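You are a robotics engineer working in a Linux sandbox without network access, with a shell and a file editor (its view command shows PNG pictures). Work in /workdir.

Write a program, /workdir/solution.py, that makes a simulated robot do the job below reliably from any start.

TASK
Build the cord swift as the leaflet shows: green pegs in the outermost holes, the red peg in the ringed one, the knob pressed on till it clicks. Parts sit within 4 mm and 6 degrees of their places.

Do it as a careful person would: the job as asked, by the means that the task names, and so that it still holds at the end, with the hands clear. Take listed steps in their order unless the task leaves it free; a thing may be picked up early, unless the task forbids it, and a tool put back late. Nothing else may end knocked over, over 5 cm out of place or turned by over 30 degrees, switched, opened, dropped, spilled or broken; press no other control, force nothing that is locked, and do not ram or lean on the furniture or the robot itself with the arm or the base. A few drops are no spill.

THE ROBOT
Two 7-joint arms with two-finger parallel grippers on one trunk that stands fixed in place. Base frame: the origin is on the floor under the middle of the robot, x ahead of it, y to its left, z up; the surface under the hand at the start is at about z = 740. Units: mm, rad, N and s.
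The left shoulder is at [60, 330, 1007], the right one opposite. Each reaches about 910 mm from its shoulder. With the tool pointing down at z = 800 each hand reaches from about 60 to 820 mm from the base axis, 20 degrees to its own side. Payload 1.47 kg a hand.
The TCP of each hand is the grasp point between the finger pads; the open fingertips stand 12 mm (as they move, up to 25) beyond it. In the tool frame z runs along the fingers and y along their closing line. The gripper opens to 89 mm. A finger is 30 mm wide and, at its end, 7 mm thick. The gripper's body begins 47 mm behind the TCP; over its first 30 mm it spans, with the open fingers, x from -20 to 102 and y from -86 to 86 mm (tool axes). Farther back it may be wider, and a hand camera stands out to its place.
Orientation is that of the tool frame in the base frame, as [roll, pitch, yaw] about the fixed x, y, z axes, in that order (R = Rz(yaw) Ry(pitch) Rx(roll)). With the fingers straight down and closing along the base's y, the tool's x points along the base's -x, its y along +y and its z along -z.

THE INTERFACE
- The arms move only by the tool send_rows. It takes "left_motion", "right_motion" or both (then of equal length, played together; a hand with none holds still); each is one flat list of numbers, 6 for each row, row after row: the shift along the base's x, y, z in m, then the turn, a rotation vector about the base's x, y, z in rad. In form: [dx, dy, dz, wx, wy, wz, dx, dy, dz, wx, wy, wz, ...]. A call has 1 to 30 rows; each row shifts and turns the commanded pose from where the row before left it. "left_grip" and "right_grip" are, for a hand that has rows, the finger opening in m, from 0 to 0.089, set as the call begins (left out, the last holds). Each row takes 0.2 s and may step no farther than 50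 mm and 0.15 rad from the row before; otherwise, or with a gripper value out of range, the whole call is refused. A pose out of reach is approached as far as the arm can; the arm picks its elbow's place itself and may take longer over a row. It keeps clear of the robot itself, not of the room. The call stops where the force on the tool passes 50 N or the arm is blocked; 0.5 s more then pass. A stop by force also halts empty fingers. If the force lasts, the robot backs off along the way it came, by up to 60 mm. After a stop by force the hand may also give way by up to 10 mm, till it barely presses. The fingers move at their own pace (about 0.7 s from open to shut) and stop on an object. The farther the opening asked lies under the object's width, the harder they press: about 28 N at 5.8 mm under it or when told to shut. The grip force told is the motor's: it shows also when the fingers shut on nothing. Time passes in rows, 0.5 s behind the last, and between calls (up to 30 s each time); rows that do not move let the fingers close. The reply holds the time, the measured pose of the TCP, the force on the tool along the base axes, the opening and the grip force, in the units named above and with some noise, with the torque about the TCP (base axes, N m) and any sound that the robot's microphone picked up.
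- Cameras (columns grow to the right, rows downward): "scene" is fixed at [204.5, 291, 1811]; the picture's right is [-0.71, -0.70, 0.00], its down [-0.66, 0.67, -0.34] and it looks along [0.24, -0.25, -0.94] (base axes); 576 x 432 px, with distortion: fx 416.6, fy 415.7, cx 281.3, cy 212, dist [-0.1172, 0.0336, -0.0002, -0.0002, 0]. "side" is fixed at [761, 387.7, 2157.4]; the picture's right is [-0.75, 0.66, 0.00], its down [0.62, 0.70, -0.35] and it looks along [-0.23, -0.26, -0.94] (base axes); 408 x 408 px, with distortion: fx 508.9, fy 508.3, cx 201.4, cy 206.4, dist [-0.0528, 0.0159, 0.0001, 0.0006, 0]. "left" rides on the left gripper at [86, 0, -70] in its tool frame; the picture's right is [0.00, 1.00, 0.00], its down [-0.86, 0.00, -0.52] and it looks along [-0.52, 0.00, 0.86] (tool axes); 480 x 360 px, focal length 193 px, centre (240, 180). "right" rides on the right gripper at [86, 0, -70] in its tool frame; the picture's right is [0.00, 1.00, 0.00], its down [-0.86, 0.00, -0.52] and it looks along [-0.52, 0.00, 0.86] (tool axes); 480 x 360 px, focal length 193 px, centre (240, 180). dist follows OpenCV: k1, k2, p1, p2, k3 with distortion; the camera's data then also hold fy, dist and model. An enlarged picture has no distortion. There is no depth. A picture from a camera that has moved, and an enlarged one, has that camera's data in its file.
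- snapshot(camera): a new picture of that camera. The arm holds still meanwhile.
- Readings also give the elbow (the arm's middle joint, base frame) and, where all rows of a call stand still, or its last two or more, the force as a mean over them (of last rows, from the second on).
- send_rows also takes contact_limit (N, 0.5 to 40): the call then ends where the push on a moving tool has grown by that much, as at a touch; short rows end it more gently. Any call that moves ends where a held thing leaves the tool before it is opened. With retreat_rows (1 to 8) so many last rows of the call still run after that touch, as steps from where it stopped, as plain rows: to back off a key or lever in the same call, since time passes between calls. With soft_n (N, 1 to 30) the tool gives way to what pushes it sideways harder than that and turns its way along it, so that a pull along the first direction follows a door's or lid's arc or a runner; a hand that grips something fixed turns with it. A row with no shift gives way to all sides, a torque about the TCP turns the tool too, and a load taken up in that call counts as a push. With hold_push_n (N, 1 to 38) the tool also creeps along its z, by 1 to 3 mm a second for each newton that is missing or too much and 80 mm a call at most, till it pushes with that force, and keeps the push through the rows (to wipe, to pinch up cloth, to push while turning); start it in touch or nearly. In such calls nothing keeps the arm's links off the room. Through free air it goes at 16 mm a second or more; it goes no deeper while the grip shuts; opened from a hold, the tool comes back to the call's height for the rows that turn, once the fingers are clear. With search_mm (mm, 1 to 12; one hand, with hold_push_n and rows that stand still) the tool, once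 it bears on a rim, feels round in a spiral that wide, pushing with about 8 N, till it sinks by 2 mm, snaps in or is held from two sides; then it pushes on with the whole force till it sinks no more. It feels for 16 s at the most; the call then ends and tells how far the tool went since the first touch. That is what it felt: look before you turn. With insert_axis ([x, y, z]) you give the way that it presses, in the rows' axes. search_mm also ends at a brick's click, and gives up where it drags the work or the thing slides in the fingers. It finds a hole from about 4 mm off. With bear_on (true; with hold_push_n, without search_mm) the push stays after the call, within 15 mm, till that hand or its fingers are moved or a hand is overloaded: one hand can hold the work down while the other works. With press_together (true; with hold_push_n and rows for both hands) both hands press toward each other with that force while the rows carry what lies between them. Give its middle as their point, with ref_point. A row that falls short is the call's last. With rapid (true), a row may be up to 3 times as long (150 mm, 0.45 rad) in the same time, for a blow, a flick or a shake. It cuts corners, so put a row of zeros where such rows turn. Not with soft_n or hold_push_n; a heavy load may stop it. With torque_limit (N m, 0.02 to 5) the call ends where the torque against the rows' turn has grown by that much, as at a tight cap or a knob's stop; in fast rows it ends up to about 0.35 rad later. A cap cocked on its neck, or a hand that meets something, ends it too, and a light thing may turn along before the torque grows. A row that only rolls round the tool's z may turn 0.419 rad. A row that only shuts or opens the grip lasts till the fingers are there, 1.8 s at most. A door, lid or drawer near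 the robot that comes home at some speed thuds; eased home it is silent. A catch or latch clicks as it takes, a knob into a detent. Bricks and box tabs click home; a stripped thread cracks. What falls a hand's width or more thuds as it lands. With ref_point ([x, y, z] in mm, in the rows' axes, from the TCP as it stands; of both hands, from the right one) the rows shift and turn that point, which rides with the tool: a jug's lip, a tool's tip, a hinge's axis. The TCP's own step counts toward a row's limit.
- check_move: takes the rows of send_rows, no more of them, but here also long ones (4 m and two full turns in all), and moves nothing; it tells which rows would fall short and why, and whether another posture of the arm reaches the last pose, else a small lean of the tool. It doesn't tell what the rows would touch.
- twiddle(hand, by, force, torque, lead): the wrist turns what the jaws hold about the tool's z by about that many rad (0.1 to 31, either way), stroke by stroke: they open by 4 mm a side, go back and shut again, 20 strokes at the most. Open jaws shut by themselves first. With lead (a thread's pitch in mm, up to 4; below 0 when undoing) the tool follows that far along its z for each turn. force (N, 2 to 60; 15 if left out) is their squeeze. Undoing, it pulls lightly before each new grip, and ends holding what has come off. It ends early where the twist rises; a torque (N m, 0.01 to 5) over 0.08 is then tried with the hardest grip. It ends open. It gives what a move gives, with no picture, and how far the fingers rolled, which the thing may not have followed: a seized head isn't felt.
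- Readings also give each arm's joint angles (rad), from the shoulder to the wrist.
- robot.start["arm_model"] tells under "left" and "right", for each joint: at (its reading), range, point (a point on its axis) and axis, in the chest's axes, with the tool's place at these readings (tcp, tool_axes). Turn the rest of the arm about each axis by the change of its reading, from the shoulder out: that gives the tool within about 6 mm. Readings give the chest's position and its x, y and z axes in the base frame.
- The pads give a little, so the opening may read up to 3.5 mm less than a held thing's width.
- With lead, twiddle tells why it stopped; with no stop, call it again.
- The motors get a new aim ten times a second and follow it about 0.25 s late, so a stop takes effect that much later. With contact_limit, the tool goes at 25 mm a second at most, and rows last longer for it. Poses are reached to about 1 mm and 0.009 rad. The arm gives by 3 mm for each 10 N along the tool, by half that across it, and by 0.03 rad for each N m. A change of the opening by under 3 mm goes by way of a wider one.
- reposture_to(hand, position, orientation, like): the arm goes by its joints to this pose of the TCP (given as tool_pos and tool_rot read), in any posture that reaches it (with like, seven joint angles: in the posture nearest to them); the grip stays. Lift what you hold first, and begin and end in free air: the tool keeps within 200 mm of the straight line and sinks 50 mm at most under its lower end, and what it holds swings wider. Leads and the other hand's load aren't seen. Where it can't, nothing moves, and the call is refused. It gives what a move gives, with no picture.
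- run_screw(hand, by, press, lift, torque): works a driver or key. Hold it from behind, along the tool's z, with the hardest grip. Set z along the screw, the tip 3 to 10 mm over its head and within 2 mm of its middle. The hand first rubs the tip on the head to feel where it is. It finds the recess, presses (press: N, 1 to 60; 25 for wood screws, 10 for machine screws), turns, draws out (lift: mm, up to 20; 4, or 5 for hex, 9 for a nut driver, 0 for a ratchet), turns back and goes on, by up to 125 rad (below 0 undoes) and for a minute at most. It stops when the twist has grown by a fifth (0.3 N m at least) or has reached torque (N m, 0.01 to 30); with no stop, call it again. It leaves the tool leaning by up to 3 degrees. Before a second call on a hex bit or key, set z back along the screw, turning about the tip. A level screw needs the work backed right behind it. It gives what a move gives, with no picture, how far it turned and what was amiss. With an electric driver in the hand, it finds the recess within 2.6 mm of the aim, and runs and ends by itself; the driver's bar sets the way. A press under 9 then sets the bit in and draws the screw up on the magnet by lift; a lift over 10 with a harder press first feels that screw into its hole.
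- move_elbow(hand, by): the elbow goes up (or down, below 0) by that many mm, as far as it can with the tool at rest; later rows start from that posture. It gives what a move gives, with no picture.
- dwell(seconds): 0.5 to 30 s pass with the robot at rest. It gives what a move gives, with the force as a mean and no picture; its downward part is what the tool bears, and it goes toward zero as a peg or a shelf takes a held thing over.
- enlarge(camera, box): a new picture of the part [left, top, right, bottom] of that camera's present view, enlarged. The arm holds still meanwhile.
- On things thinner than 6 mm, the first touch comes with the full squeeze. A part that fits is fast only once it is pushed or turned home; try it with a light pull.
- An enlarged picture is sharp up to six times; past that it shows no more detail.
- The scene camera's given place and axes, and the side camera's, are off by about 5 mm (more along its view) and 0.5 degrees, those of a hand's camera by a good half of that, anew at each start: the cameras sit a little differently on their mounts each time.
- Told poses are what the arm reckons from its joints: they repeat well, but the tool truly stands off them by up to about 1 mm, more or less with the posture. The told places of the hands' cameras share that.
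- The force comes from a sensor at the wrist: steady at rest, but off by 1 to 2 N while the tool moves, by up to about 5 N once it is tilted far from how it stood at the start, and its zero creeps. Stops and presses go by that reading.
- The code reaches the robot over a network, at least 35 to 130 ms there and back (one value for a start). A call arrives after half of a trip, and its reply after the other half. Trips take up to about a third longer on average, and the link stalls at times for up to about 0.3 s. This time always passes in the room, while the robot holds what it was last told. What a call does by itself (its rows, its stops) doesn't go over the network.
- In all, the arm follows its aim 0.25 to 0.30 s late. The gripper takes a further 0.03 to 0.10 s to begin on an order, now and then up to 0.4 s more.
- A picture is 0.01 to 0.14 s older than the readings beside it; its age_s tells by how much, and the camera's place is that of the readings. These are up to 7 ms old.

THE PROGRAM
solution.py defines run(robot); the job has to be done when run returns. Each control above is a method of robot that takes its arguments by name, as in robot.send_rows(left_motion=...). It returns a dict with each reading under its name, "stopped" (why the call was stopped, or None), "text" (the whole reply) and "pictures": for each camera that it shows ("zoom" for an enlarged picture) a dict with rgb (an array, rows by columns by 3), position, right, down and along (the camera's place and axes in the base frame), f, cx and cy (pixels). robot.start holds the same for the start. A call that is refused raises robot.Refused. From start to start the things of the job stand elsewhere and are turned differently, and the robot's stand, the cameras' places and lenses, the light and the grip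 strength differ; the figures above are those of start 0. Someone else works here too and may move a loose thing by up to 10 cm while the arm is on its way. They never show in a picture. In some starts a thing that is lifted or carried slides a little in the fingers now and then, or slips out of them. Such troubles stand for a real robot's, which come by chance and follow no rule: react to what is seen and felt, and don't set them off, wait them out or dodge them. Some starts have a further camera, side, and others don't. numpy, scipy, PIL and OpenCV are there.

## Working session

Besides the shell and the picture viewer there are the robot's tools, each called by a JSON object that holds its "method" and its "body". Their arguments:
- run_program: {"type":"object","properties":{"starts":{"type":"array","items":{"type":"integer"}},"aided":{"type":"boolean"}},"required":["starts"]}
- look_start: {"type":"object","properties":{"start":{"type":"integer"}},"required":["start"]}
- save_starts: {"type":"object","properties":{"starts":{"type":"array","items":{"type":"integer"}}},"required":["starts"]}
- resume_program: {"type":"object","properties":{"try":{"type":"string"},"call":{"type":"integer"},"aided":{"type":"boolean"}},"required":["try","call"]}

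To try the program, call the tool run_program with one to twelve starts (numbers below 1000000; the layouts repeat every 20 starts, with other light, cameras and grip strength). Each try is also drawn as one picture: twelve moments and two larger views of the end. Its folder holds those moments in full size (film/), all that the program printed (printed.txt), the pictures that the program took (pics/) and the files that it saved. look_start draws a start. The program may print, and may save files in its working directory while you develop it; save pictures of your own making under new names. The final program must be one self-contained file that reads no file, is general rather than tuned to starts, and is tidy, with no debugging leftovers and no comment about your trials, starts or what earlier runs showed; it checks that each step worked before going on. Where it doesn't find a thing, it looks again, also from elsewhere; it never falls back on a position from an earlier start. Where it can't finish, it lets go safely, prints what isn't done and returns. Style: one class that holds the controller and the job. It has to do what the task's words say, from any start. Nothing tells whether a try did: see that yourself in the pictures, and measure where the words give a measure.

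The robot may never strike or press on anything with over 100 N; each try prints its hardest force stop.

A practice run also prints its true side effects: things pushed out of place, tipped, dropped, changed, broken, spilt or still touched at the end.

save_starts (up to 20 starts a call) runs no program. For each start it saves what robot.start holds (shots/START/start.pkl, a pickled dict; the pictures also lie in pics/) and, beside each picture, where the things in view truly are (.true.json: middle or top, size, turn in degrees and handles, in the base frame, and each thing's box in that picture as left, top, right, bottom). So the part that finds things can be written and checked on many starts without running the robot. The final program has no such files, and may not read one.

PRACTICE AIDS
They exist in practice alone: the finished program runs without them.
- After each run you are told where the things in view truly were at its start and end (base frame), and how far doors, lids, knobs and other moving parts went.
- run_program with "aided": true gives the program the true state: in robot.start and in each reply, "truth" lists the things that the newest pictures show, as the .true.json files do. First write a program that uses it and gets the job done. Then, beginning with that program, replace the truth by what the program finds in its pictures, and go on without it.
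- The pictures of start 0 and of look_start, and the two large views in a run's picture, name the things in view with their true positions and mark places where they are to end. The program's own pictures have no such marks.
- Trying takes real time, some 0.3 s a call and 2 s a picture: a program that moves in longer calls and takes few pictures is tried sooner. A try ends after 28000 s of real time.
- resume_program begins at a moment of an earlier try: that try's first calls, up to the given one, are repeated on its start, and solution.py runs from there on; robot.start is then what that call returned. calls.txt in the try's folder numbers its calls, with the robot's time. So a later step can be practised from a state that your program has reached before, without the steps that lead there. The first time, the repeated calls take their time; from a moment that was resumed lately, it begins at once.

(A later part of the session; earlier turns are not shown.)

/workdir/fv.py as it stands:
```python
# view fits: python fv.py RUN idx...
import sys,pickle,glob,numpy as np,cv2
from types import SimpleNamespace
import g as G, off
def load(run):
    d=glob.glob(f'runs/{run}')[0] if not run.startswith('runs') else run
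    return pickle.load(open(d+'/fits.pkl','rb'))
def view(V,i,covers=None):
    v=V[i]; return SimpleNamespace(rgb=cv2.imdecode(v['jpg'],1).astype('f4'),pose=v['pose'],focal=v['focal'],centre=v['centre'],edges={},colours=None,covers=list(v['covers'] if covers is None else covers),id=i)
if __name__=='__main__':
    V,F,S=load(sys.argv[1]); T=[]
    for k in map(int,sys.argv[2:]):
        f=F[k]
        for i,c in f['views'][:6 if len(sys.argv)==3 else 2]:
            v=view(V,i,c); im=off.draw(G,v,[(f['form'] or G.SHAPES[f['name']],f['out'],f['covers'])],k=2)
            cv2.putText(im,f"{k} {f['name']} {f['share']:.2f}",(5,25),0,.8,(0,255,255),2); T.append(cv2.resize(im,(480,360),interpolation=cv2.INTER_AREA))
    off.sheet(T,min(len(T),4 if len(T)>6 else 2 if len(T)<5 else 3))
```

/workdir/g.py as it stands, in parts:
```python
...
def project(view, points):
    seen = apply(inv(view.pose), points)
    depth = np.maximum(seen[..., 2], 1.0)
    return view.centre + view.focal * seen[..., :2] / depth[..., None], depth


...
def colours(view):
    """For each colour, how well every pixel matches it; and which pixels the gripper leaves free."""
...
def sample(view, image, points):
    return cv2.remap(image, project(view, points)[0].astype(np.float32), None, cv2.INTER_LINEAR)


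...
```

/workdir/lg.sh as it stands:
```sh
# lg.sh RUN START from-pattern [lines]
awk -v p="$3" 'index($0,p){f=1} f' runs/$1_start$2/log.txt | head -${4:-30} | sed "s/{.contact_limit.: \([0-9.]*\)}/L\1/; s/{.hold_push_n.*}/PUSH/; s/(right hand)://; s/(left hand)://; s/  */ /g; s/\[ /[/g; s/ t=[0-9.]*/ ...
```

```bash
cd /workdir; grep -n "" runs/029_start418/log.txt | grep -v "fit#\|presence" | awk -F: '/green peg 1 has slipped/{f=1} f' | head -48 | cut -c1-260
```

```text
176:TROUBLE RuntimeError('the green peg 1 has slipped out of the fingers') #232
177:    TEXT 233 ['stopped (right hand): the held thing left the tool; the commanded pose is now the measured one']
178:SURVEY #234
182:SEARCH green peg 1 #252 snap 1
185:    hunt [731.0, -220.0, 747.0] 91 0.69
186:    hunt [731.0, -221.0, 747.0] 91 0.77
188:    truth long green peg [731.0, -220.0, 747.0] 95.0 90 [738.0, 756.0]
189:  FOUND green peg 1 [ 730.82 -219.72  747.  ] [ 1.    0.09 -0.  ] 90
190:  missing []
191:ASIDE green peg 1 90 #278
192:TAKE green peg 1 #278 t=420.0 r p=[ 369.9 -315.4 1219.3] F=[ 0.7  0.4 -0.2] w=88.7 cost 9.9 tilt -0.00 yaw 0.09 open 27.0 at [-18.   0.  55.]
193:    truth long green peg [731.0, -220.0, 747.0] 95.0 90 [738.0, 756.0]
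196:   #285 t=439.7 r p=[ 731.6 -219.8  766.1] F=[0.2 0.2 0. ] w=13.6  e=[0. 0. 0.]  
197:LEAVE green peg 1 #285 ()
198:    truth long green peg [646.0, -139.0, 787.0] 60.0 90 [778.0, 796.0]
206:   #290 t=446.3 r p=[ 647.5 -139.5  777.5] F=[0.4 0.2 0. ] w=13.6 {'contact_limit': 3.5} e=[ 0.2  -0.07 -0.08]  
207:   #293 t=449.5 r p=[ 647.8 -139.4  766. ] F=[ 0.5 -0.1  0.7] w=13.6 {'contact_limit': 3.5} e=[0.5  0.03 3.42] STOP row 1  
208:SEARCH green peg 1 #315 snap 3
211:    hunt [646.0, -139.0, 746.0] 91 0.77
212:    hunt [647.0, -139.0, 747.0] 90 0.83
214:    truth long green peg [647.0, -139.0, 747.0] 60.0 90 [739.0, 755.0]
215:  FOUND green peg 1 [ 646.63 -138.95  747.  ] [ 0.87 -0.49 -0.  ] 90
216:TAKE green peg 1 #341 t=498.9 r p=[ 370.4 -314.  1219.9] F=[ 0.5  0.1 -0.2] w=88.7 cost 7.5 tilt -0.25 yaw -0.51 open 27.0 at [-21.   0.  56.]
217:    truth long green peg [647.0, -139.0, 747.0] 60.0 90 [739.0, 755.0]
220:   #348 t=518.3 r p=[ 647.5 -140.2  768.4] F=[ 0.2  0.3 -0.2] w=13.6  e=[ 0.5 -0.1 -0.3]  
221:LEAVE green peg 1 #348 ('pale arm', 14)
222:    TEXT 351 ['the right forearm leant on something, up to 49 N']
223:   #351 t=526.5 r p=[680.1 -29.6 906.3] F=[ 0.2 -0.6  0.1] w=13.6  e=[-22.89 -16.7    1.44] STOP row 19 (right hand): the arm was blocked (forearm on something outside ELBOW -201 [299.0, -438.0, 1149.2]
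224:    TEXT 352 ['the right forearm leant on something, up to 37 N']
225:   #352 t=527.4 r p=[678.5 -23.5 909.2] F=[ 0.2  0.3 -0.3] w=13.6  e=[-24.49 -10.6    4.34] STOP row 2 (right hand): the arm was blocked (forearm on something outside) ELBOW -210 [302.0, -444.0, 1137.9]
226:    TEXT 353 ['the right forearm leant on something, up to 47 N', 'hardest press of base, trunk or arm so far: 46 N']
227:   #353 t=528.4 r p=[676.8 -17.  919.7] F=[0.1 0.1 0.2] w=13.6  e=[-26.19  -4.1   14.84] STOP row 2 (right hand): the arm was blocked (forearm on something outside) ELBOW -213 [303.0, -446.0, 1134.9]
228:TROUBLE RuntimeError('the right arm did not get where it was sent') #353
229:LEAVE green peg 1 #353 ()
230:    TEXT 354 ['the right forearm leant on something, up to 27 N', 'hardest press of base, trunk or arm so far: 46 N']
231:   #354 t=530.4 r p=[680.1 -19.9 976.4] F=[ 0.3  0.2 -0.1] w=13.6  e=[ 3.3 -2.9 -3.3]  ELBOW -204 [287.2, -445.0, 1161.1]
232:    TEXT 355 ['hardest press of base, trunk or arm so far: 46 N']
233:    TEXT 356 ['hardest press of base, trunk or arm so far: 46 N']
234:    truth long green peg [647.0, -139.0, 787.0] 61.0 90 [778.0, 795.0]
242:    TEXT 359 ['hardest press of base, trunk or arm so far: 46 N']
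243:   #359 t=539.3 r p=[ 648.2 -141.3  780.1] F=[ 0.5  0.3 -0.1] w=13.6 {'contact_limit': 3.5} e=[ 0.3  -1.41 -0.92]  
244:    TEXT 360 ['hardest press of base, trunk or arm so far: 46 N']
245:    TEXT 361 ['hardest press of base, trunk or arm so far: 46 N']
246:    TEXT 362 ['hardest press of base, trunk or arm so far: 46 N']
247:   #362 t=543.0 r p=[ 648.4 -140.1  768.6] F=[0.3 0.1 0.2] w=13.6 {'contact_limit': 3.5} e=[ 0.5  -0.21  2.58] STOP row 2  
248:    TEXT 363 ['hardest press of base, trunk or arm so far: 46 N']
249:    TEXT 364 ['hardest press of base, trunk or arm so far: 46 N']
250:    TEXT 365 ['hardest press of base, trunk or arm so far: 46 N']
```

View /workdir/runs/029_start418/film.png

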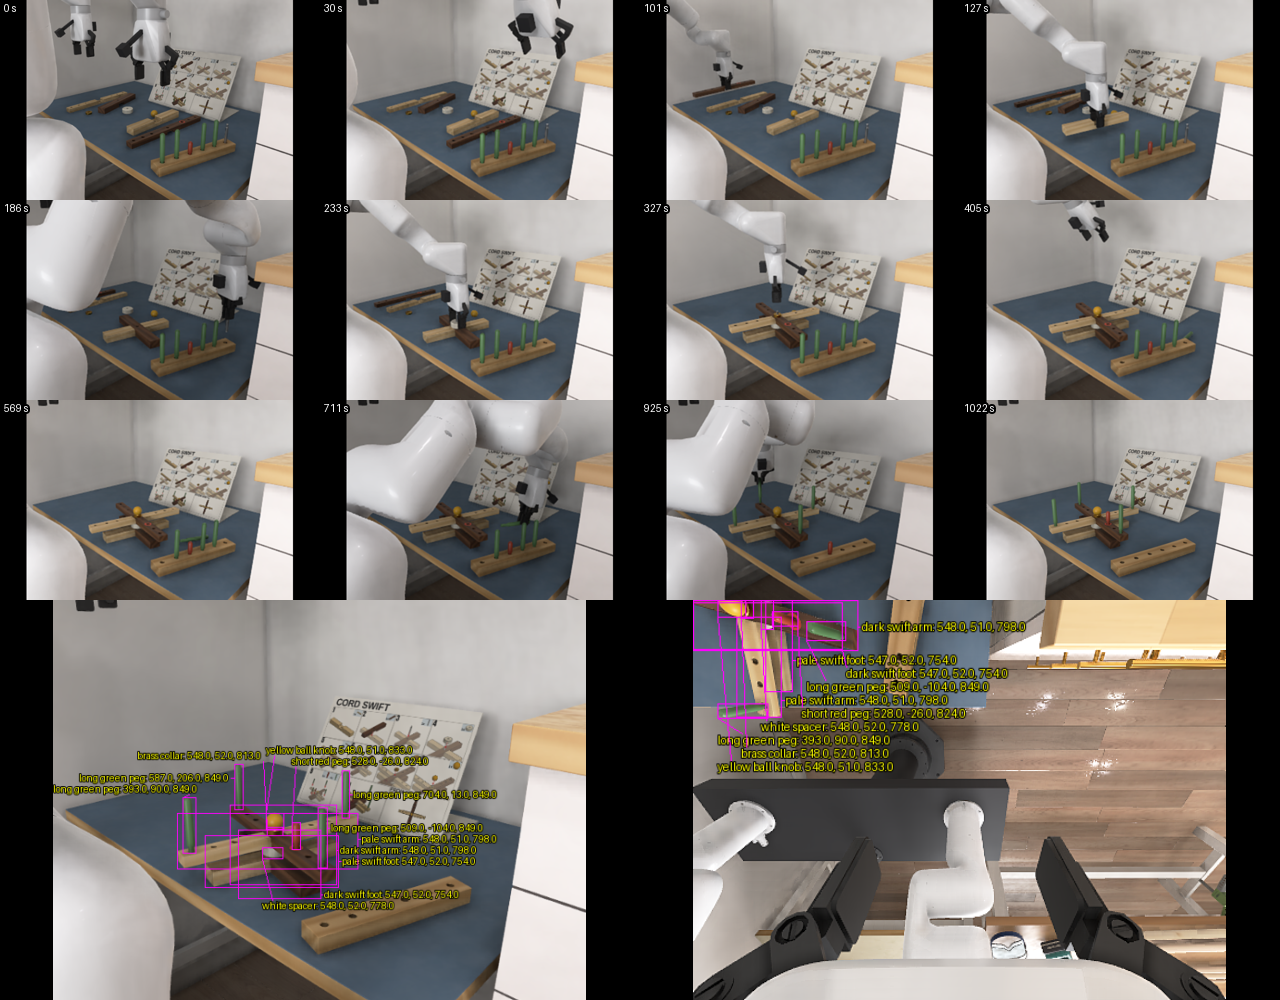

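```bash
cd /workdir && grep -n "" runs/029_start418/log.txt | grep -v "fit#\|presence\|hardest press" | sed -n '/^16[0-9]:/,/^179:/p' | cut -c1-220; echo; grep -n "" runs/029_start408/log.txt | grep -v "fit#\|presence\|hardest press" | grep -B6 -A6 "green peg 4 has slipped" | cut -c1-220; sed -n 229,236p runs/029_start418/calls.txt; cat fake.py | head -80
```

```text
165:   #214 t=342.7 l p=[548.2  51.5 870.3] F=[ 0.3 -0.1  0.4] w=31.6 {'contact_limit': 3.5} e=[ 0.22  0.51 -1.14]  
166:    TEXT 217 ['heard: snap']
167:   #217 t=346.4 l p=[547.8  50.3 848.2] F=[-0.9 -1.2 -0.9] w=31.6 {'contact_limit': 3.5} e=[-0.18 -0.69  2.76] STOP row 4  
168:    knob pressed True True [-0.18 -0.69 -0.24]
169:TAKE green peg 1 #219 t=349.8 r p=[ 370.2 -315.  1220.6] F=[0.3 0.  0.1] w=22.9 cost 2.5 tilt 0.30 yaw -0.31 open 27.0 at [ -1.   0. 108.]
170:    truth long green peg [434.0, -180.0, 803.0] -108.0 0 [748.0, 858.0]
172:   #228 t=362.1 r p=[ 433.  -179.5  855.6] F=[0.4 0.1 0.2] w=13.9  e=[-0.1  0.  -0.3]  
173:LEAVE green peg 1 #228 ('pale arm', 14)
174:    TEXT 232 ['heard: thud']
175:   #232 t=369.7 r p=[702.3   7.4 955.3] F=[0.7 0.1 0.1] w=0.0 stopped in row 10 (right hand): the held thing left the tool; the commanded pose is now the measured one
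176:TROUBLE RuntimeError('the green peg 1 has slipped out of the fingers') #232
177:    TEXT 233 ['stopped (right hand): the held thing left the tool; the commanded pose is now the measured one']
178:SURVEY #234
182:SEARCH green peg 1 #252 snap 1
185:    hunt [731.0, -220.0, 747.0] 91 0.69
186:    hunt [731.0, -221.0, 747.0] 91 0.77
188:    truth long green peg [731.0, -220.0, 747.0] 95.0 90 [738.0, 756.0]
189:  FOUND green peg 1 [ 730.82 -219.72  747.  ] [ 1.    0.09 -0.  ] 90
190:  missing []
191:ASIDE green peg 1 90 #278
192:TAKE green peg 1 #278 t=420.0 r p=[ 369.9 -315.4 1219.3] F=[ 0.7  0.4 -0.2] w=88.7 cost 9.9 tilt -0.00 yaw 0.09 open 27.0 at [-18.   0.  55.]
193:    truth long green peg [731.0, -220.0, 747.0] 95.0 90 [738.0, 756.0]
196:   #285 t=439.7 r p=[ 731.6 -219.8  766.1] F=[0.2 0.2 0. ] w=13.6  e=[0. 0. 0.]  
197:LEAVE green peg 1 #285 ()
198:    truth long green peg [646.0, -139.0, 787.0] 60.0 90 [778.0, 796.0]
206:   #290 t=446.3 r p=[ 647.5 -139.5  777.5] F=[0.4 0.2 0. ] w=13.6 {'contact_limit': 3.5} e=[ 0.2  -0.07 -0.08]  
207:   #293 t=449.5 r p=[ 647.8 -139.4  766. ] F=[ 0.5 -0.1  0.7] w=13.6 {'contact_limit': 3.5} e=[0.5  0.03 3.42] STOP row 1  
208:SEARCH green peg 1 #315 snap 3
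211:    hunt [646.0, -139.0, 746.0] 91 0.77
212:    hunt [647.0, -139.0, 747.0] 90 0.83
214:    truth long green peg [647.0, -139.0, 747.0] 60.0 90 [739.0, 755.0]
215:  FOUND green peg 1 [ 646.63 -138.95  747.  ] [ 0.87 -0.49 -0.  ] 90
216:TAKE green peg 1 #341 t=498.9 r p=[ 370.4 -314.  1219.9] F=[ 0.5  0.1 -0.2] w=88.7 cost 7.5 tilt -0.25 yaw -0.51 open 27.0 at [-21.   0.  56.]
217:    truth long green peg [647.0, -139.0, 747.0] 60.0 90 [739.0, 755.0]
220:   #348 t=518.3 r p=[ 647.5 -140.2  768.4] F=[ 0.2  0.3 -0.2] w=13.6  e=[ 0.5 -0.1 -0.3]  
221:LEAVE green peg 1 #348 ('pale arm', 14)
222:    TEXT 351 ['the right forearm leant on something, up to 49 N']
223:   #351 t=526.5 r p=[680.1 -29.6 906.3] F=[ 0.2 -0.6  0.1] w=13.6  e=[-22.89 -16.7    1.44] STOP row 19 (right hand): the arm was blocked (forearm on something outside ELBOW -201 [299.0, -438.0, 1149.2]
224:    TEXT 352 ['the right forearm leant on something, up to 37 N']
225:   #352 t=527.4 r p=[678.5 -23.5 909.2] F=[ 0.2  0.3 -0.3] w=13.6  e=[-24.49 -10.6    4.34] STOP row 2 (right hand): the arm was blocked (forearm on something outside) ELBOW -210 [302.0, -444.0, 1137.9]
227:   #353 t=528.4 r p=[676.8 -17.  919.7] F=[0.1 0.1 0.2] w=13.6  e=[-26.19  -4.1   14.84] STOP row 2 (right hand): the arm was blocked (forearm on something outside) ELBOW -213 [303.0, -446.0, 1134.9]
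228:TROUBLE RuntimeError('the right arm did not get where it was sent') #353
229:LEAVE green peg 1 #353 ()
231:   #354 t=530.4 r p=[680.1 -19.9 976.4] F=[ 0.3  0.2 -0.1] w=13.6  e=[ 3.3 -2.9 -3.3]  ELBOW -204 [287.2, -445.0, 1161.1]
234:    truth long green peg [647.0, -139.0, 787.0] 61.0 90 [778.0, 795.0]
243:   #359 t=539.3 r p=[ 648.2 -141.3  780.1] F=[ 0.5  0.3 -0.1] w=13.6 {'contact_limit': 3.5} e=[ 0.3  -1.41 -0.92]  
247:   #362 t=543.0 r p=[ 648.4 -140.1  768.6] F=[0.3 0.1 0.2] w=13.6 {'contact_limit': 3.5} e=[ 0.5  -0.21  2.58] STOP row 2  
252:SURVEY #366
266:SEARCH green peg 1 #384 snap 4
269:    hunt [649.0, -141.0, 746.0] 92 0.75
280:    hunt [648.0, -139.0, 746.0] 90 0.81
282:    truth long green peg [648.0, -140.0, 747.0] 61.0 90 [739.0, 755.0]
283:  FOUND green peg 1 [ 647.54 -139.31  747.  ] [ 0.87 -0.49 -0.  ] 90
284:  missing []
285:TAKE green peg 1 #410 t=596.4 r p=[ 370.7 -314.5 1219.3] F=[ 0.7 -0.1  0. ] w=88.7 cost 11.5 tilt -0.25 yaw -0.51 open 27.0 at [-21.   0.  56.]
287:    truth long green peg [648.0, -140.0, 747.0] 61.0 90 [739.0, 755.0]
294:   #417 t=614.9 r p=[ 647.9 -139.7  768.2] F=[0.2 0.  2.6] w=13.6  e=[-0.2  0.5  0.1]  
295:LEAVE green peg 1 #417 ('pale arm', 14)
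299:   #420 t=622.3 r p=[688.6 -37.3 898.9] F=[1.4 0.6 3.4] w=13.6  e=[-14.36 -24.78  -4.87] STOP row 19 (right hand): the arm was blocked (forearm on something outside ELBOW -202 [302.0, -440.2, 1142.1]
301:   #421 t=623.2 r p=[687.3 -31.8 906.5] F=[0.8 0.1 0. ] w=13.6  e=[-15.66 -19.28   2.73] STOP row 2 (right hand): the arm was blocked (forearm on something outside) ELBOW -204 [301.8, -441.0, 1140.0]
303:   #422 t=624.0 r p=[686.9 -24.7 917.9] F=[0.7 0.  0.5] w=13.6  e=[-16.06 -12.18  14.13] STOP row 2 (right hand): the arm was blocked (forearm on something outside) ELBOW -208 [303.1, -443.0, 1138.1]
304:TROUBLE RuntimeError('the right arm did not get where it was sent') #422
305:LEAVE green peg 1 #422 ()
307:   #423 t=626.1 r p=[688.7 -27.9 975.7] F=[0.6 0.3 0.1] w=13.6  e=[ 1.8 -3.2 -2.2]  ELBOW -200 [286.9, -443.1, 1163.0]
310:    truth long green peg [647.0, -139.0, 787.0] 60.0 90 [778.0, 795.0]
319:   #428 t=635.5 r p=[ 647.7 -140.9  780. ] F=[ 0.5  0.  -0.3] w=13.6 {'contact_limit': 3.5} e=[-0.2  -0.66  0.09]  
323:   #431 t=638.7 r p=[ 647.9 -140.7  768.2] F=[ 0.7 -0.3  0.1] w=13.6 {'contact_limit': 3.5} e=[-0.   -0.46  3.29] STOP row 2  
328:SURVEY #435
342:SEARCH green peg 1 #453 snap 6
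345:    hunt [647.0, -140.0, 747.0] 89 0.76
356:    hunt [648.0, -140.0, 747.0] 90 0.82
358:    truth long green peg [648.0, -140.0, 747.0] 61.0 90 [739.0, 755.0]
359:  FOUND green peg 1 [ 647.37 -139.78  747.  ] [ 0.87 -0.49 -0.  ] 90
360:  missing []
361:TAKE green peg 1 #479 t=690.7 r p=[ 370.  -315.7 1220.4] F=[0.7 0.2 0. ] w=88.4 cost 12.1 tilt -0.25 yaw -0.51 open 27.0 at [-21.   0.  87.]
369:   #486 t=708.8 r p=[ 675.3 -156.6  768.3] F=[ 0.7 -0.1  0. ] w=13.9  e=[ 0.1 -0.1  0. ]  
370:LEAVE green peg 1 #486 ('pale arm', 14)
374:    truth long green peg [703.0, 9.0, 903.0] 137.0 1 [848.0, 959.0]
384:TROUBLE RuntimeError('the pale arm is not where it was') #491
385:LEAVE green peg 1 #491 ()
397:   #497 t=725.6 r p=[ 674.7 -155.9  778.3] F=[ 0.4 -0.2  0.6] w=13.6 {'contact_limit': 3.5} e=[-0.62  0.13 -0.67]  
401:   #500 t=728.8 r p=[ 675.2 -156.   768.3] F=[ 0.6 -0.1  0.2] w=13.6 {'contact_limit': 3.5} e=[-0.12  0.03  4.33] STOP row 2  
406:SURVEY #504
420:SEARCH green peg 1 #522 snap 8
423:    hunt [648.0, -141.0, 747.0] 92 0.77
434:    hunt [648.0, -140.0, 746.0] 90 0.83
436:    truth long green peg [647.0, -140.0, 747.0] 61.0 90 [739.0, 755.0]
437:  FOUND green peg 1 [ 646.66 -139.67  747.  ] [ 0.87 -0.49 -0.  ] 90
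438:  missing []
439:TAKE green peg 1 #548 t=780.0 r p=[ 370.1 -315.5 1220.2] F=[ 0.9 -1.  -0.4] w=88.7 cost 15.7 tilt -0.50 yaw -0.51 open 27.0 at [-22.   0.  42.]
441:    truth long green peg [647.0, -140.0, 747.0] 61.0 90 [739.0, 755.0]
448:   #555 t=798.6 r p=[ 634.7 -134.2  769.6] F=[ 0.2 -0.3  0.8] w=13.6  e=[0.2 0.  0.2]  
449:LEAVE green peg 1 #555 ('pale arm', 14)
453:   #558 t=807.0 r p=[692.  -10.6 929.6] F=[ 0.7 -0.4 -0.3] w=13.6  e=[ 0.23  0.33 -0.4 ]  ELBOW -196 [304.1, -426.0, 1147.9]
456:   #560 t=810.2 r p=[692.2 -10.6 890.3] F=[ 0.3 -0.4 -0.1] w=13.6  e=[0.43 0.33 0.1 ]  ELBOW -176 [309.9, -400.8, 1152.1]
457:    truth long green peg [704.0, 9.0, 905.0] -132.0 2 [849.0, 960.0]
468:   #563 t=812.7 r p=[695.   -6.9 904.4] F=[0.6 2.4 7. ] w=13.6 {'contact_limit': 3.5} e=[ 3.14  3.28 44.52] STOP row 4  ELBOW -180 [311.0, -404.1, 1149.1]
470:   #564 t=813.3 r p=[693.8 -10.1 894.2] F=[-1.  -3.  -2.1] w=13.6  e=[ -1.2  -3.2 -25.2] STOP row 1 (right hand): the arm was blocked; the commanded pose is now the ELBOW -177 [309.9, -401.9, 1151.0]
472:   #565 t=814.6 r p=[695.6  -6.8 920.7] F=[ 0.7 -0.1  0.3] w=13.6  e=[0.6 0.1 1.3]  ELBOW -174 [303.9, -401.1, 1162.0]
475:    truth long green peg [702.0, 9.0, 902.0] -132.0 0 [847.0, 957.0]
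486:   #570 t=820.9 r p=[692.4 -10.4 860.5] F=[ 0.9 -0.2  0.1] w=13.6 {'contact_limit': 3.5} e=[ 0.36 -0.14  0.55]  
490:   #573 t=824.3 r p=[692.2 -10.8 850.4] F=[0.6 0.  0.1] w=13.6  e=[0.  0.1 0.1]  
492:   #574 t=825.9 r p=[692.4 -10.3 837.3] F=[ 0.6 -0.1  0.1] w=13.6 {'contact_limit': 2.5} e=[ 0.36 -0.04 -0.65]  
494:   #575 t=827.1 r p=[692.3 -10.  837.6] F=[ 0.6 -0.4  0.1] w=13.6  e=[-0.1  0.3  0.3]  
496:   #576 t=828.4 r p=[692.3 -10.  837.5] F=[ 0.6 -0.3 -0.1] w=13.6  e=[ 0.   0.  -0.1]  
499:   #578 t=830.6 r p=[692.  -10.1 835.1] F=[0.6 0.  0. ] w=13.6  e=[-0.1 -0.1  0. ]  
502:    truth long green peg [703.0, 9.0, 849.0] -132.0 0 [794.0, 904.0]
504:TAKE green peg 2 #582 t=834.0 r p=[691.8  -9.9 894.6] F=[ 0.7 -0.3  0.2] w=26.7 cost 0.0 tilt 0.00 yaw 0.22 open 27.0 at [  0.   0. 105.]
509:    truth long green peg [479.0, -194.0, 803.0] -108.0 0 [748.0, 858.0]
515:   #592 t=847.9 r p=[ 479.6 -194.3  852.6] F=[ 0.6 -0.3 -0.2] w=13.9  e=[-0.2  0.   0. ]  
516:LEAVE green peg 2 #592 ('pale arm', 14)
520:    truth long green peg [395.0, 93.0, 904.0] -73.0 0 [849.0, 959.0]
531:   #598 t=857.3 r p=[394.   91.8 924.2] F=[ 0.5 -0.2 -0.2] w=13.9 {'contact_limit': 3.5} e=[-0.2  -0.93 -0.24]  
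535:   #601 t=860.6 r p=[394.8  92.6 914.4] F=[ 0.7 -0.1 -0.2] w=13.9  e=[-0.1  0.1  0.2]  
537:   #602 t=862.2 r p=[394.6  92.5 901.8] F=[ 0.6 -0.1 -0.1] w=13.9 {'contact_limit': 2.5} e=[ 0.4  -0.23 -0.64]  
539:   #603 t=863.5 r p=[394.6  92.5 902.1] F=[ 0.5 -0.3  0. ] w=13.9  e=[0.  0.  0.3]  
541:   #604 t=864.7 r p=[394.6  92.5 902.1] F=[ 0.6 -0.3  0. ] w=13.9  e=[0. 0. 0.]  
544:   #606 t=866.9 r p=[393.9  92.4 899.3] F=[ 0.8 -0.5  0. ] w=13.9  e=[ 0.  -0.4 -0.3]  
547:    truth long green peg [393.0, 93.0, 849.0] -74.0 0 [794.0, 904.0]
549:TAKE green peg 3 #610 t=870.4 r p=[393.7  92.6 959.6] F=[ 0.6 -0.3 -0.4] w=26.4 cost 0.1 tilt -0.00 yaw -0.31 open 27.0 at [  0.   0. 105.]
551:    truth long green peg [571.0, -223.0, 803.0] -108.0 0 [748.0, 858.0]
557:   #617 t=879.9 r p=[ 570.6 -223.5  852.8] F=[ 0.6 -0.2  0.3] w=13.9  e=[0.1 0.  0.2]  
558:LEAVE green peg 3 #617 ('dark arm', 14)
562:    truth long green peg [506.0, -103.0, 903.0] -65.0 0 [848.0, 958.0]
573:   #623 t=888.1 r p=[ 506.5 -103.   924. ] F=[ 0.7 -0.1 -0.1] w=13.9 {'contact_limit': 3.5} e=[-0.    0.74 -1.24]  
577:   #626 t=891.3 r p=[ 506.5 -103.5  915. ] F=[ 0.4 -0.1  0.1] w=13.9  e=[ 0.  -0.1  0.1]  
579:   #627 t=893.0 r p=[ 506.4 -103.8  902.8] F=[ 0.4 -0.2  0. ] w=13.9 {'contact_limit': 2.5} e=[-0.1  -0.06 -0.44]  
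581:   #628 t=894.2 r p=[ 506.4 -103.9  902.9] F=[ 0.5 -0.2  0.1] w=13.9  e=[ 0.  -0.1  0.1]  
583:   #629 t=895.5 r p=[ 506.4 -103.9  902.9] F=[ 0.5 -0.1  0. ] w=13.9  e=[0. 0. 0.]  
586:   #631 t=897.6 r p=[ 506.5 -103.8  900.6] F=[ 0.6 -0.1 -0.2] w=13.9  e=[0. 0. 0.]  
589:    truth long green peg [507.0, -104.0, 849.0] -67.0 0 [794.0, 904.0]
591:TAKE green peg 4 #635 t=901.1 r p=[ 506.1 -103.6  960.5] F=[ 0.5 -0.6 -0.2] w=26.4 cost 2.3 tilt 0.45 yaw -0.83 open 27.0 at [ -2.   1. 108.]
593:    truth long green peg [617.0, -238.0, 803.0] -108.0 0 [748.0, 858.0]
599:   #642 t=910.8 r p=[ 615.7 -236.   856.9] F=[ 0.7 -0.4 -0.2] w=13.9  e=[-0.1  0.1 -0.2]  
600:LEAVE green peg 4 #642 ('dark arm', 14)
604:    truth long green peg [591.0, 205.0, 903.0] 7.0 0 [847.0, 958.0]
615:   #648 t=921.4 r p=[588.8 203.8 932.6] F=[ 0.4 -0.2 -0.1] w=13.9 {'contact_limit': 3.5} e=[-0.44  0.63  0.48]  
619:   #651 t=924.6 r p=[589.3 203.2 922.4] F=[ 0.5 -0.1  0. ] w=13.9  e=[-0.4  0.4 -0.8]  
621:   #652 t=926.3 r p=[589.  203.2 910.1] F=[0.7 0.5 0.7] w=13.9 {'contact_limit': 2.5} e=[-0.24  0.03 -0.02]  
623:   #653 t=927.5 r p=[589.1 203.2 910. ] F=[0.7 0.7 0.7] w=13.9  e=[ 0.1  0.  -0.1]  
625:   #654 t=930.1 r p=[589.6 203.1 909.1] F=[ 0.2 -0.3 -0.1] w=13.6  e=[ 0.5 -0.1 -0.9]  
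627:   #655 t=931.3 r p=[589.4 203.  909.6] F=[ 0.5 -0.3  0.1] w=13.6  e=[-0.2 -0.1  0.5]  
630:   #657 t=933.5 r p=[589.1 203.  907.4] F=[ 0.4 -0.4  0.1] w=13.6  e=[ 0.   0.  -0.1]  
633:    truth long green peg [589.0, 205.0, 849.0] 4.0 0 [794.0, 904.0]
635:TAKE red peg #661 t=937.0 r p=[588.3 203.6 967.6] F=[0.8 0.  0. ] w=26.7 cost 0.6 tilt 0.00 yaw 0.22 open 27.0 at [ 0.  0. 58.]
639:    truth short red peg [525.0, -209.0, 778.0] -108.0 0 [748.0, 808.0]
645:   #670 t=949.8 r p=[ 526.  -208.5  805.6] F=[ 0.4 -0.1  0. ] w=13.9  e=[0.  0.2 0. ]  
646:LEAVE red peg #670 ('dark arm', 14)
651:    truth short red peg [525.0, -27.0, 878.0] -76.0 1 [848.0, 908.0]
662:   #677 t=960.5 r p=[529.6 -24.2 880.5] F=[ 0.  -0.1  0.3] w=13.9 {'contact_limit': 3.5} e=[ 0.02  0.21 -0.44]  
666:   #680 t=963.7 r p=[529.7 -24.3 871.3] F=[ 0.4 -0.2 -0.1] w=13.9  e=[0.  0.  0.2]  
668:   #681 t=965.8 r p=[530.  -24.8 861.3] F=[ 0.4 -0.7  0.9] w=13.9 {'contact_limit': 2.5} e=[ 0.42 -0.39  2.36] STOP row 5  
670:   #682 t=967.0 r p=[530.  -24.8 861.2] F=[ 0.2 -0.6  0.7] w=13.9  e=[ 0.   0.  -0.1]  
672:   #683 t=969.6 r p=[530.2 -24.4 861. ] F=[ 0.5 -0.9  0. ] w=13.9  e=[ 0.2  0.4 -0.2]  
674:   #684 t=970.8 r p=[530.1 -24.3 861. ] F=[ 0.3 -0.7 -0.3] w=13.9  e=[-0.1  0.1  0. ]  
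676:   #685 t=972.2 r p=[529.6 -24.7 855.9] F=[ 0.6 -0.2  0. ] w=13.9 {'contact_limit': 2.5} e=[ 0.02 -0.29 -0.04]  
678:   #686 t=973.4 r p=[529.8 -24.7 856.1] F=[ 0.3 -0.3 -0.1] w=13.9  e=[0.2 0.  0.2]  
681:    truth short red peg [528.0, -26.0, 824.0] -79.0 0 [794.0, 854.0]
685:SURVEY #692
715:  missing []
716:END 13 1855 144 1022.3 wallgap 254 MB 471
717:  final pale swift foot [547.0, 52.0, 754.0] 165.0 0 [740.0, 768.0]
718:  final dark swift foot [547.0, 52.0, 754.0] -105.0 0 [740.0, 768.0]
719:  final white spacer [548.0, 52.0, 778.0] -124.0 0 [768.0, 788.0]
720:  final pale swift arm [548.0, 51.0, 798.0] 166.0 0 [788.0, 808.0]
721:  final dark swift arm [548.0, 51.0, 798.0] -104.0 0 [788.0, 808.0]
722:  final long green peg [704.0, 13.0, 849.0] -131.0 0 [794.0, 904.0]
723:  final long green peg [393.0, 90.0, 849.0] -73.0 0 [794.0, 904.0]
724:  final long green peg [509.0, -104.0, 849.0] -67.0 0 [794.0, 904.0]
725:  final long green peg [587.0, 206.0, 849.0] 5.0 0 [794.0, 904.0]
726:  final short red peg [528.0, -26.0, 824.0] -79.0 0 [794.0, 854.0]
727:  final brass collar [548.0, 52.0, 813.0] 34.0 0 [808.0, 818.0]
728:  final steel axle [548.0, 52.0, 787.0] -36.0 1 [743.0, 830.0]
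729:  final yellow ball knob [548.0, 51.0, 833.0] -175.0 1 [819.0, 847.0]

255:TAKE green peg 4 #344 t=543.6 r p=[688.3  85.2 966.2] F=[-0.1  0.3 -0.5] w=26.6 cost 0.0 tilt 0.00 yaw -0.00 open 27.0 at [  0.   0. 105.]
256:    truth long green peg [680.0, -290.0, 803.0] -90.0 0 [748.0, 858.0]
258:   #353 t=556.9 r p=[ 680.1 -289.4  852.8] F=[ 0.1  0.2 -0.2] w=14.0  e=[-0.1  0.  -0.2]  
259:LEAVE green peg 4 #353 ('dark arm', 14)
260:    TEXT 355 ['heard: thud']
261:   #355 t=561.9 r p=[ 457.1 -134.3  951.8] F=[ 0.1 -0.1 -0.3] w=0.0 stopped in row 8 (right hand): the held thing left the tool; the commanded pose is now the measured one
262:TROUBLE RuntimeError('the green peg 4 has slipped out of the fingers') #355
263:    TEXT 356 ['stopped (right hand): the held thing left the tool; the commanded pose is now the measured one']
264:SURVEY #357
271:SEARCH green peg 4 #375 snap 3
274:    hunt [484.0, -250.0, 747.0] 93 0.56
275:    hunt [491.0, -252.0, 747.0] 90 0.69
277:    hunt [472.0, -247.0, 748.0] 91 0.21
229 364.1 s send_rows
230 365.2 s send_rows
231 366.4 s reposture_to
232 369.7 s send_rows
233 370.5 s reposture_to
234 373.3 s reposture_to
235 375.1 s send_rows
236 375.2 s snapshot
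# kinematic stand-in for the robot: tracks clearances
import pickle,numpy as np,g as G
from g import *
from ik import Arm
class Fake:
    class Refused(Exception): pass
    def __init__(s,n):
        S=pickle.load(open(f'shots/{n}/start.pkl','rb')); s.A={h:Arm(S['arm_model'][h]) for h in SIDE}; s.w={h:88.7 for h in SIDE}; s.rec=[]; s.calls=0; s.tag=''; s.rps=0; s.obj=0; s.start=s.state()
    def state(s,stop=None):
        d=dict(text='',stopped=stop,clock=0); s.calls+=1
        for h,A in s.A.items():
            T,P,_=A.fk(A.q); d.update({h+'_tool_pos':T[:3,3],h+'_tool_rot':Rotation.from_matrix(T[:3,:3]).as_euler('xyz'),h+'_width':s.w[h],h+'_ft_force':[0,0,0],h+'_joint angles':list(A.q),h+'_elbow':P[3]})
        return d
    def note(s,h,q,kind):
        T,P,_=s.A[h].fk(q); o='left' if h=='right' else 'right'; To,Po,_=s.A[o].fk(s.A[o].q)
        s.rec.append(SimpleNamespace(h=h,q=q.copy(),T=T,P=P,To=To,Po=Po,w=s.w[h],kind=kind,tag=s.tag,call=s.calls))
    def send_rows(s,**k):
        h='left' if 'left_motion' in k else 'right'; A=s.A[h]; T=A.fk(A.q)[0]
        if h+'_grip' in k: s.w[h]=k[h+'_grip']*1000 or s.obj
        for r in np.reshape(k[h+'_motion'],(-1,6)):
            assert norm(r[:3])<=.05 and norm(r[3:])<=.15,r
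            p=T[:3,3]+r[:3]*1000; T=frame((0,0,0),r[3:])@T; T[:3,3]=p; q0=A.q.copy()
            A.play([T])
            if norm((A.fk(A.q)[0]-T)[:3,3])>3 or (A.q<A.rng[:,0]).any() or (A.q>A.rng[:,1]).any(): A.q=q0; s.note(h,A.q,'short'); break
            s.note(h,A.q,'row')
        return s.state()
    def reposture_to(s,hand,position,orientation,like):
        A=s.A[hand]; T=frame(position); T[:3,:3]=Rotation.from_euler('xyz',orientation).as_matrix(); like=np.array(like)
        q=A.solve(T,A.solve(T,like,like,12)); s.rps+=1
        for t in np.linspace(.1,1,10): s.note(hand,A.q+(q-A.q)*t,'rp')
        A.q=q; return s.state()
def gap(a,b):
    from scipy.spatial import cKDTree
    return cKDTree(a).query(b)[0].min()
def spine(T,P): return np.vstack([np.linspace(a,b,8) for a,b in zip([P[3],P[5],P[6]],[P[5],P[6],T[:3,3]])])
```

```bash
cd /workdir && grep -n "" runs/029_start418/log.txt | grep -v "fit#\|presence\|hardest press of base, trunk or arm so far: [0-9]* N'\]$" | sed -n '/TEXT 420/,$p' | cut -c1-240 | head -44; grep -n "LEANT\|TEXT 42[0-3]\|TEXT 56[3-5]" runs/029_start418/log.txt | cut -c1-200; grep -h "elbow " runs/029*/log.txt | cut -c1-200 | head -20; cat t7.py
```

```text
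298:    TEXT 420 ['the right forearm leant on something, up to 54 N', 'hardest press of base, trunk or arm so far: 46 N']
300:    TEXT 421 ['the right forearm leant on something, up to 42 N', 'hardest press of base, trunk or arm so far: 46 N']
302:    TEXT 422 ['the right forearm leant on something, up to 42 N', 'hardest press of base, trunk or arm so far: 46 N']
306:    TEXT 423 ['the right forearm leant on something, up to 19 N', 'hardest press of base, trunk or arm so far: 46 N']
467:    TEXT 563 ['the right forearm leant on something, up to 53 N', 'hardest press of base, trunk or arm so far: 52 N']
469:    TEXT 564 ['the right forearm leant on something, up to 37 N', 'hardest press of base, trunk or arm so far: 52 N']
471:    TEXT 565 ['the right forearm leant on something, up to 12 N', 'hardest press of base, trunk or arm so far: 52 N']
# planner + kinematics dry run
from fake import *; import sys,time
np.set_printoptions(precision=2,suppress=True,linewidth=200)
class Dry(SwiftBuilder):
    def upthrust(s,h): return 0
    def fit(s,n,p,*a): return p,1
    def track(s,*a): return 1
    def look_at_load(s,*a): return []
    def look_closely(s,*a): return [0,0]
    def look(s,*a): return 0
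    def settled(s,n,p,v): return p
    def grab(s,n,g):
        s.robot.obj=SHAPES[n].size[1]; s.robot.tag=n; s.out+=f" {n[0]}{n.split()[-1][:2]}:{g.hand[0]}{g.cost:.0f}"; return super().grab(n,g)
    def shift(s,n,spot): s.out+=' MOVE'; super().shift(n,spot)
    def park(s,h):
        k=len(s.robot.rec); super().park(h)
        for r in s.robot.rec[k:]:
            if r.kind=='rp': s.pc=min(s.pc,clearances(apply(r.T,hand_skin(round(r.w))),s.obstacles(s.pose)).min())
def make(n):
    R=Fake(n); B=Dry(R); B.out=''; B.pc=999; B.table,B.pose=pickle.load(open(f'v/scene{n%20}.pkl','rb'))
    for h in SIDE: B.unfold(h); B.park(h); B.mount[h]=np.eye(4)
    R.rec=[]; R.rps=0
    return B
def report(B):
    R=B.robot; wall=B.table.pose[1,3]+B.table.size[1]/2
    r=min((r for r in R.rec if r.h=='left'),key=lambda r:wall-r.P[3,1],default=R.rec[0]); aa=min(R.rec[::2],key=lambda r:gap(spine(r.T,r.P),spine(r.To,r.Po)))
    hg=min(gap(apply(r.T,hand_skin(round(r.w))),apply(r.To,hand_skin(89))) for r in sorted(R.rec,key=lambda r:norm((r.T-r.To)[:3,3]))[:40])
    return f"hands {hg:.0f} elbow {wall-r.P[3,1]:.0f}({r.tag[:7]} {r.kind}) arms {gap(spine(aa.T,aa.P),spine(aa.To,aa.Po)):.0f} park {B.pc:.0f} q3 {max(abs(r.q[2]) for r in R.rec):.1f} q5 {max(abs(r.q[4]) for r in R.rec):.1f} q7 {max(abs(r.q[6]) for r in R.rec):.1f} rp {R.rps} short {[r.tag for r in R.rec if r.kind=='short']}"
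if __name__=='__main__':
  for n in map(int,sys.argv[1:]):
    B=make(n)
    try:
        B.tour()
        while B.to_do(): B.advance(B.to_do()[0])
        B.stand_clear()
    except RuntimeError as e: B.out+=' FAIL '+str(e)
    print(n,report(B),B.out if 'FAIL' in B.out else '',flush=True)
```

```bash
cd /workdir; sh lg.sh 029 410 "pale arm has slipped" 200 150 | grep -v "presence\|hardest" | head -24; echo; sh lg.sh 029 414 "knob has slipped" 200 130 | grep -v "presence\|hardest\|fit#" | head -12; echo; sh lg.sh 029 417 "TAKE collar" 200 130 | grep -v "hardest" | head -24; grep "fit#.*collar" runs/029_start417/log.txt | head -3 | cut -c1-130
```

```text
TROUBLE RuntimeError('the pale arm has slipped out of the fingers') #185
 #186 l p=[489.2 493.3 849. ] F=[1.1 0.5 0.5] w0.0 e=[1.1 0.2 -111. ] STOP row 3 the held thing left the tool; the commanded pose is 
SURVEY #187
 fit#70 other q=0.57 d=[1.5 1.9 0. ] r=[-0. -0. -0.1] mid=[377. 38.7 754. ] yaw=44.9 lean=0
 fit#71 pale arm q=0.64 d=[3.1 -0.9 -0. ] r=[-0. -0. -0.2] mid=[499.9 504.3 750. ] yaw=-38.9 lean=0
 fit#72 pale arm q=0.24 d=[2.8 -0.3 0. ] r=[-0. -0. -0.8] mid=[392.8 -243.1 750. ] yaw=2.8 lean=0
 fit#73 dark arm q=0.56 d=[-1.4 -0.1 0. ] r=[0. -0. 0.3] mid=[569.2 -22.2 750. ] yaw=52.9 lean=0
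 fit#74 dark arm q=0.31 d=[-1.4 -0.8 0. ] r=[-0. -0. -1.1] mid=[370.7 -219.9 750. ] yaw=2.4 lean=0
 fit#75 block q=0.65 d=[-1.6 -2.3 0. ] r=[-0. -0. 0.5] mid=[406.5 -233.4 754. ] yaw=2.4 lean=0
 fit#76 collar q=0.34 d=[-1.7 -4.6 0. ] r=[-0. 0. 0.8] mid=[418.3 -358.6 745. ] yaw=0.8 lean=0
 fit#77 collar q=0.75 d=[0.4 -0.2 0. ] r=[-0. -0. 3.8] mid=[378.4 -111.2 745. ] yaw=3.8 lean=0
 fit#78 knob q=0.79 d=[-0.9 -0.4 0. ] r=[-0. -0. -0.] mid=[422.1 -351.4 751. ] yaw=-0.0 lean=0
SEARCH pale arm #205 snap 3
 fit#79 pale arm q=0.67 d=[-0.5 -0. -1.1] r=[-3.3 0. -0.1] mid=[499.8 505.1 748.9] yaw=-39.0 lean=3
 fit#80 pale arm q=0.19 d=[1.4 -1.3 -2.3] r=[6.2 -0. -0.2] mid=[378.6 37.4 795.7] yaw=44.8 lean=6
 hunt [501.0, 503.0, 753.0] 4 0.63
 hunt [503.0, 501.0, 755.0] 15 0.7
 truth pale swift arm [499.0, 505.0, 750.0] 141.0 0 [740.0, 760.0]
 FOUND pale arm [499.44 504.47 750. ] [0. 0. 1.] 0
 missing []
TAKE pale arm #231 l p=[369.9 315.5 1220. ] F=[1. 1.1 -0.1] w88.8 cost 8.0 tilt -0.00 yaw 2.46 open 45.0 at [-44. 0. 28.]
 truth pale swift arm [499.0, 505.0, 750.0] 141.0 0 [740.0, 760.0]
 fit#81 pale arm q=0.70 d=[1.5 0.3 -0. ] r=[-0. -0. 0.] mid=[498.1 505.1 750. ] yaw=140.9 lean=0
 #238 l p=[532.6 477.1 768.4] F=[0.2 0.7 2.1] w31.9 e=[0.4 0. 1. ] 

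TROUBLE RuntimeError('the knob has slipped out of the fingers') #226
SURVEY #228
SEARCH knob #246 snap 1
 hunt [479.0, -383.0, 756.0] 89 0.57
 hunt [480.0, -381.0, 755.0] 62 0.49
 truth yellow ball knob [480.0, -382.0, 753.0] -157.0 134 [731.0, 776.0]
 FOUND knob [477.92 -379.93 755.99] [0.11 -0.67 -0.74] 137
 missing []
ASIDE knob 137 #272
TROUBLE RuntimeError('there is no free place for the knob') #272
SURVEY #272
SEARCH knob #290 snap 3

TAKE collar #216 r p=[546.8 105.1 876.5] F=[0.3 0.2 0.1] w45.2 cost 8.9 tilt 0.00 yaw 1.08 open 43.0 at [0. 0. 26.]
 truth brass collar [498.0, -296.0, 745.0] 85.0 0 [740.0, 750.0]
 fit#74 collar q=0.00 d=[1.2 0.9 -0. ] r=[-0. 0. 0.2] mid=[694.2 -190.5 745. ] yaw=1.8 lean=0
TROUBLE RuntimeError('the collar is not where it was') #221
SURVEY #223
 fit#75 other q=0.80 d=[2.4 1.5 0. ] r=[0. -0. -0.1] mid=[547.5 49.9 754. ] yaw=-0.2 lean=0
 fit#76 other q=0.61 d=[-1.4 0. 0. ] r=[-0. 0. 0.] mid=[547. 49.8 798. ] yaw=-0.3 lean=0
 fit#77 block q=0.68 d=[-2.3 3.4 0. ] r=[-0. 0. -0.8] mid=[714.3 -282. 754. ] yaw=6.7 lean=0
 fit#78 collar q=0.33 d=[-2.1 -0.2 0. ] r=[0. -0. 1.4] mid=[669.9 -393.2 745. ] yaw=1.4 lean=0
 fit#79 knob q=0.80 d=[-0. -1.8 0. ] r=[0. 0. 0.] mid=[669. -391.8 751. ] yaw=0.0 lean=0
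SEARCH collar #241 snap 2
 fit#80 collar q=0.51 d=[-0.9 0.1 1.4] r=[-1.8 3. 1.2] mid=[547.5 49.6 814.4] yaw=91.0 lean=4
 hunt [670.0, -287.0, 752.0] 53 0.09
 hunt [544.0, 132.0, 755.0] 83 0.01
 presence collar 0.23 829
 hunt [670.0, -287.0, 752.0] 53 0.09
 hunt [667.0, -287.0, 752.0] 124 0.32
 presence collar 0.56 829
 hunt [757.0, -271.0, 759.0] 50 0.09
 hunt [757.0, -272.0, 759.0] 50 0.28
 presence collar 0.36 819
 hunt [823.0, -265.0, 772.0] 64 0.07
 truth brass collar [498.0, -296.0, 745.0] 85.0 0 [740.0, 750.0]
 NOTFOUND collar
    fit#15 collar q=0.46 d=[-2.9 -2.5  0. ] r=[ 0.  -0.   1.6] mid=[ 693.1 -191.5  745. ] yaw=1.6 lean=0
    fit#74 collar q=0.00 d=[ 1.2  0.9 -0. ] r=[-0.   0.   0.2] mid=[ 694.2 -190.5  745. ] yaw=1.8 lean=0
    fit#78 collar q=0.33 d=[-2.1 -0.2  0. ] r=[ 0.  -0.   1.4] mid=[ 669.9 -393.2  745. ] yaw=1.4 lean=0
```

```bash
cd /workdir && cat q6.py | head -20; cat > q15.py <<'EOF'
# q15.py RUN_startN x y z first last [colour]: crops round a point in views
import sys,pickle,cv2,numpy as np
from g import *
V,F,S=pickle.load(open(f'runs/{sys.argv[1]}/fits.pkl','rb'))
def mk(i):
    d=V[i]; return SimpleNamespace(rgb=np.float32(cv2.imdecode(d['jpg'],1)),pose=d['pose'],focal=d['focal'],centre=d['centre'],covers=d['covers'],colours=None)
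if __name__=='__main__':
  P=np.array([list(map(float,sys.argv[2:5]))]); T=[]
  for i in range(int(sys.argv[5]),int(sys.argv[6])):
    v=mk(i); px,d=project(v,P); r=45*v.focal/d[0]
    M=np.array([[r/70,0,px[0,0]-r],[0,r/70,px[0,1]-r]])
    w=lambda im: cv2.warpAffine(im,M,(140,140),flags=cv2.WARP_INVERSE_MAP|cv2.INTER_LINEAR)
    c=colours(v)[sys.argv[7] if len(sys.argv)>7 else 'yellow']
    T.append(np.vstack([w(v.rgb),w(np.dstack([c*255]*3))]))
    print(i,sample(v,v.rgb,(P+[[9,0,5]])[None])[0,0].round(),sample(v,v.rgb,(P+[[30,0,-5]])[None])[0,0].round())
  cv2.imwrite('v/a.png',np.hstack(T)[...,::-1])
EOF
python3 -c "
import pickle;V,F,S=pickle.load(open('/workdir/runs/029_start417/fits.pkl','rb'));print([(s['tag'],s['view']) for s in S][:3])"; python3 q15.py 029_start417 498 -296 745 4 12;  sh lg.sh 029 410 "#238 t" 200 150 | grep -v "presence\|hardest" | head -12
```

```text
# close views of a search: python q6.py RUN SNAP
import fv,sys,numpy as np,off,cv2
V,F,S=fv.load(sys.argv[1]); T=[]
for k in map(int,sys.argv[2:]):
    s=S[k]
    T+=[cv2.imdecode(V[i]['jpg'],1)[:,:,::-1].copy() for i in range(s['view'],min(len(V),s['view']+16)) if V[i]['focal']>200]
off.sheet(T,4,size=(360,270))
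[('knob', 12), ('survey', 28), ('collar', 80)]
4 [0. 0. 0.] [0. 0. 0.]
5 [0. 0. 0.] [0. 0. 0.]
6 [255. 255. 240.] [133. 154. 185.]
7 [255. 255. 249.] [152. 177. 213.]
8 [255. 250. 145.] [149. 177. 215.]
9 [255. 255. 236.] [138. 163. 198.]
10 [63. 65. 64.] [66. 68. 69.]
11 [255. 255. 251.] [155. 187. 224.]
 #238 l p=[532.6 477.1 768.4] F=[0.2 0.7 2.1] w31.9 e=[0.4 0. 1. ] 
LEAVE pale arm #238 ('dark foot', 43)
TROUBLE RuntimeError('there is no clear way for the left hand') #239
LEAVE pale arm #239 ()
 #241 l p=[532.6 477.5 768.8] F=[0.5 1. -0.3] w31.9 L3 e=[0.5 0. 28.8] STOP row 30 
SURVEY #244
 fit#82 other q=0.58 d=[-0.4 -0.2 0. ] r=[-0. -0. 0.] mid=[376.9 38.3 754. ] yaw=44.9 lean=0
 fit#83 pale arm q=0.59 d=[4.6 -2.4 -0. ] r=[-0. -0. 0.] mid=[500.1 505.3 750. ] yaw=-38.7 lean=0
 fit#84 pale arm q=0.26 d=[0.4 2.2 -0. ] r=[0. 0. -0.8] mid=[387.2 -240.8 750. ] yaw=2.8 lean=0
 fit#85 dark arm q=0.56 d=[-1.3 -0.4 0. ] r=[0. 0. 0.2] mid=[569.5 -22.3 750. ] yaw=52.8 lean=0
 fit#86 dark arm q=0.27 d=[0.6 0.9 0. ] r=[-0. -0. 1.2] mid=[381.6 -218.1 750. ] yaw=2.6 lean=0
 fit#87 block q=0.52 d=[0.6 0.3 0. ] r=[-0. -0. 0.8] mid=[405.6 -230.7 754. ] yaw=2.7 lean=0[ WARN:0@1.326] global loadsave.cpp:1063 imwrite_ Unsupported depth image for selected encoder is fallbacked to CV_8U.
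```

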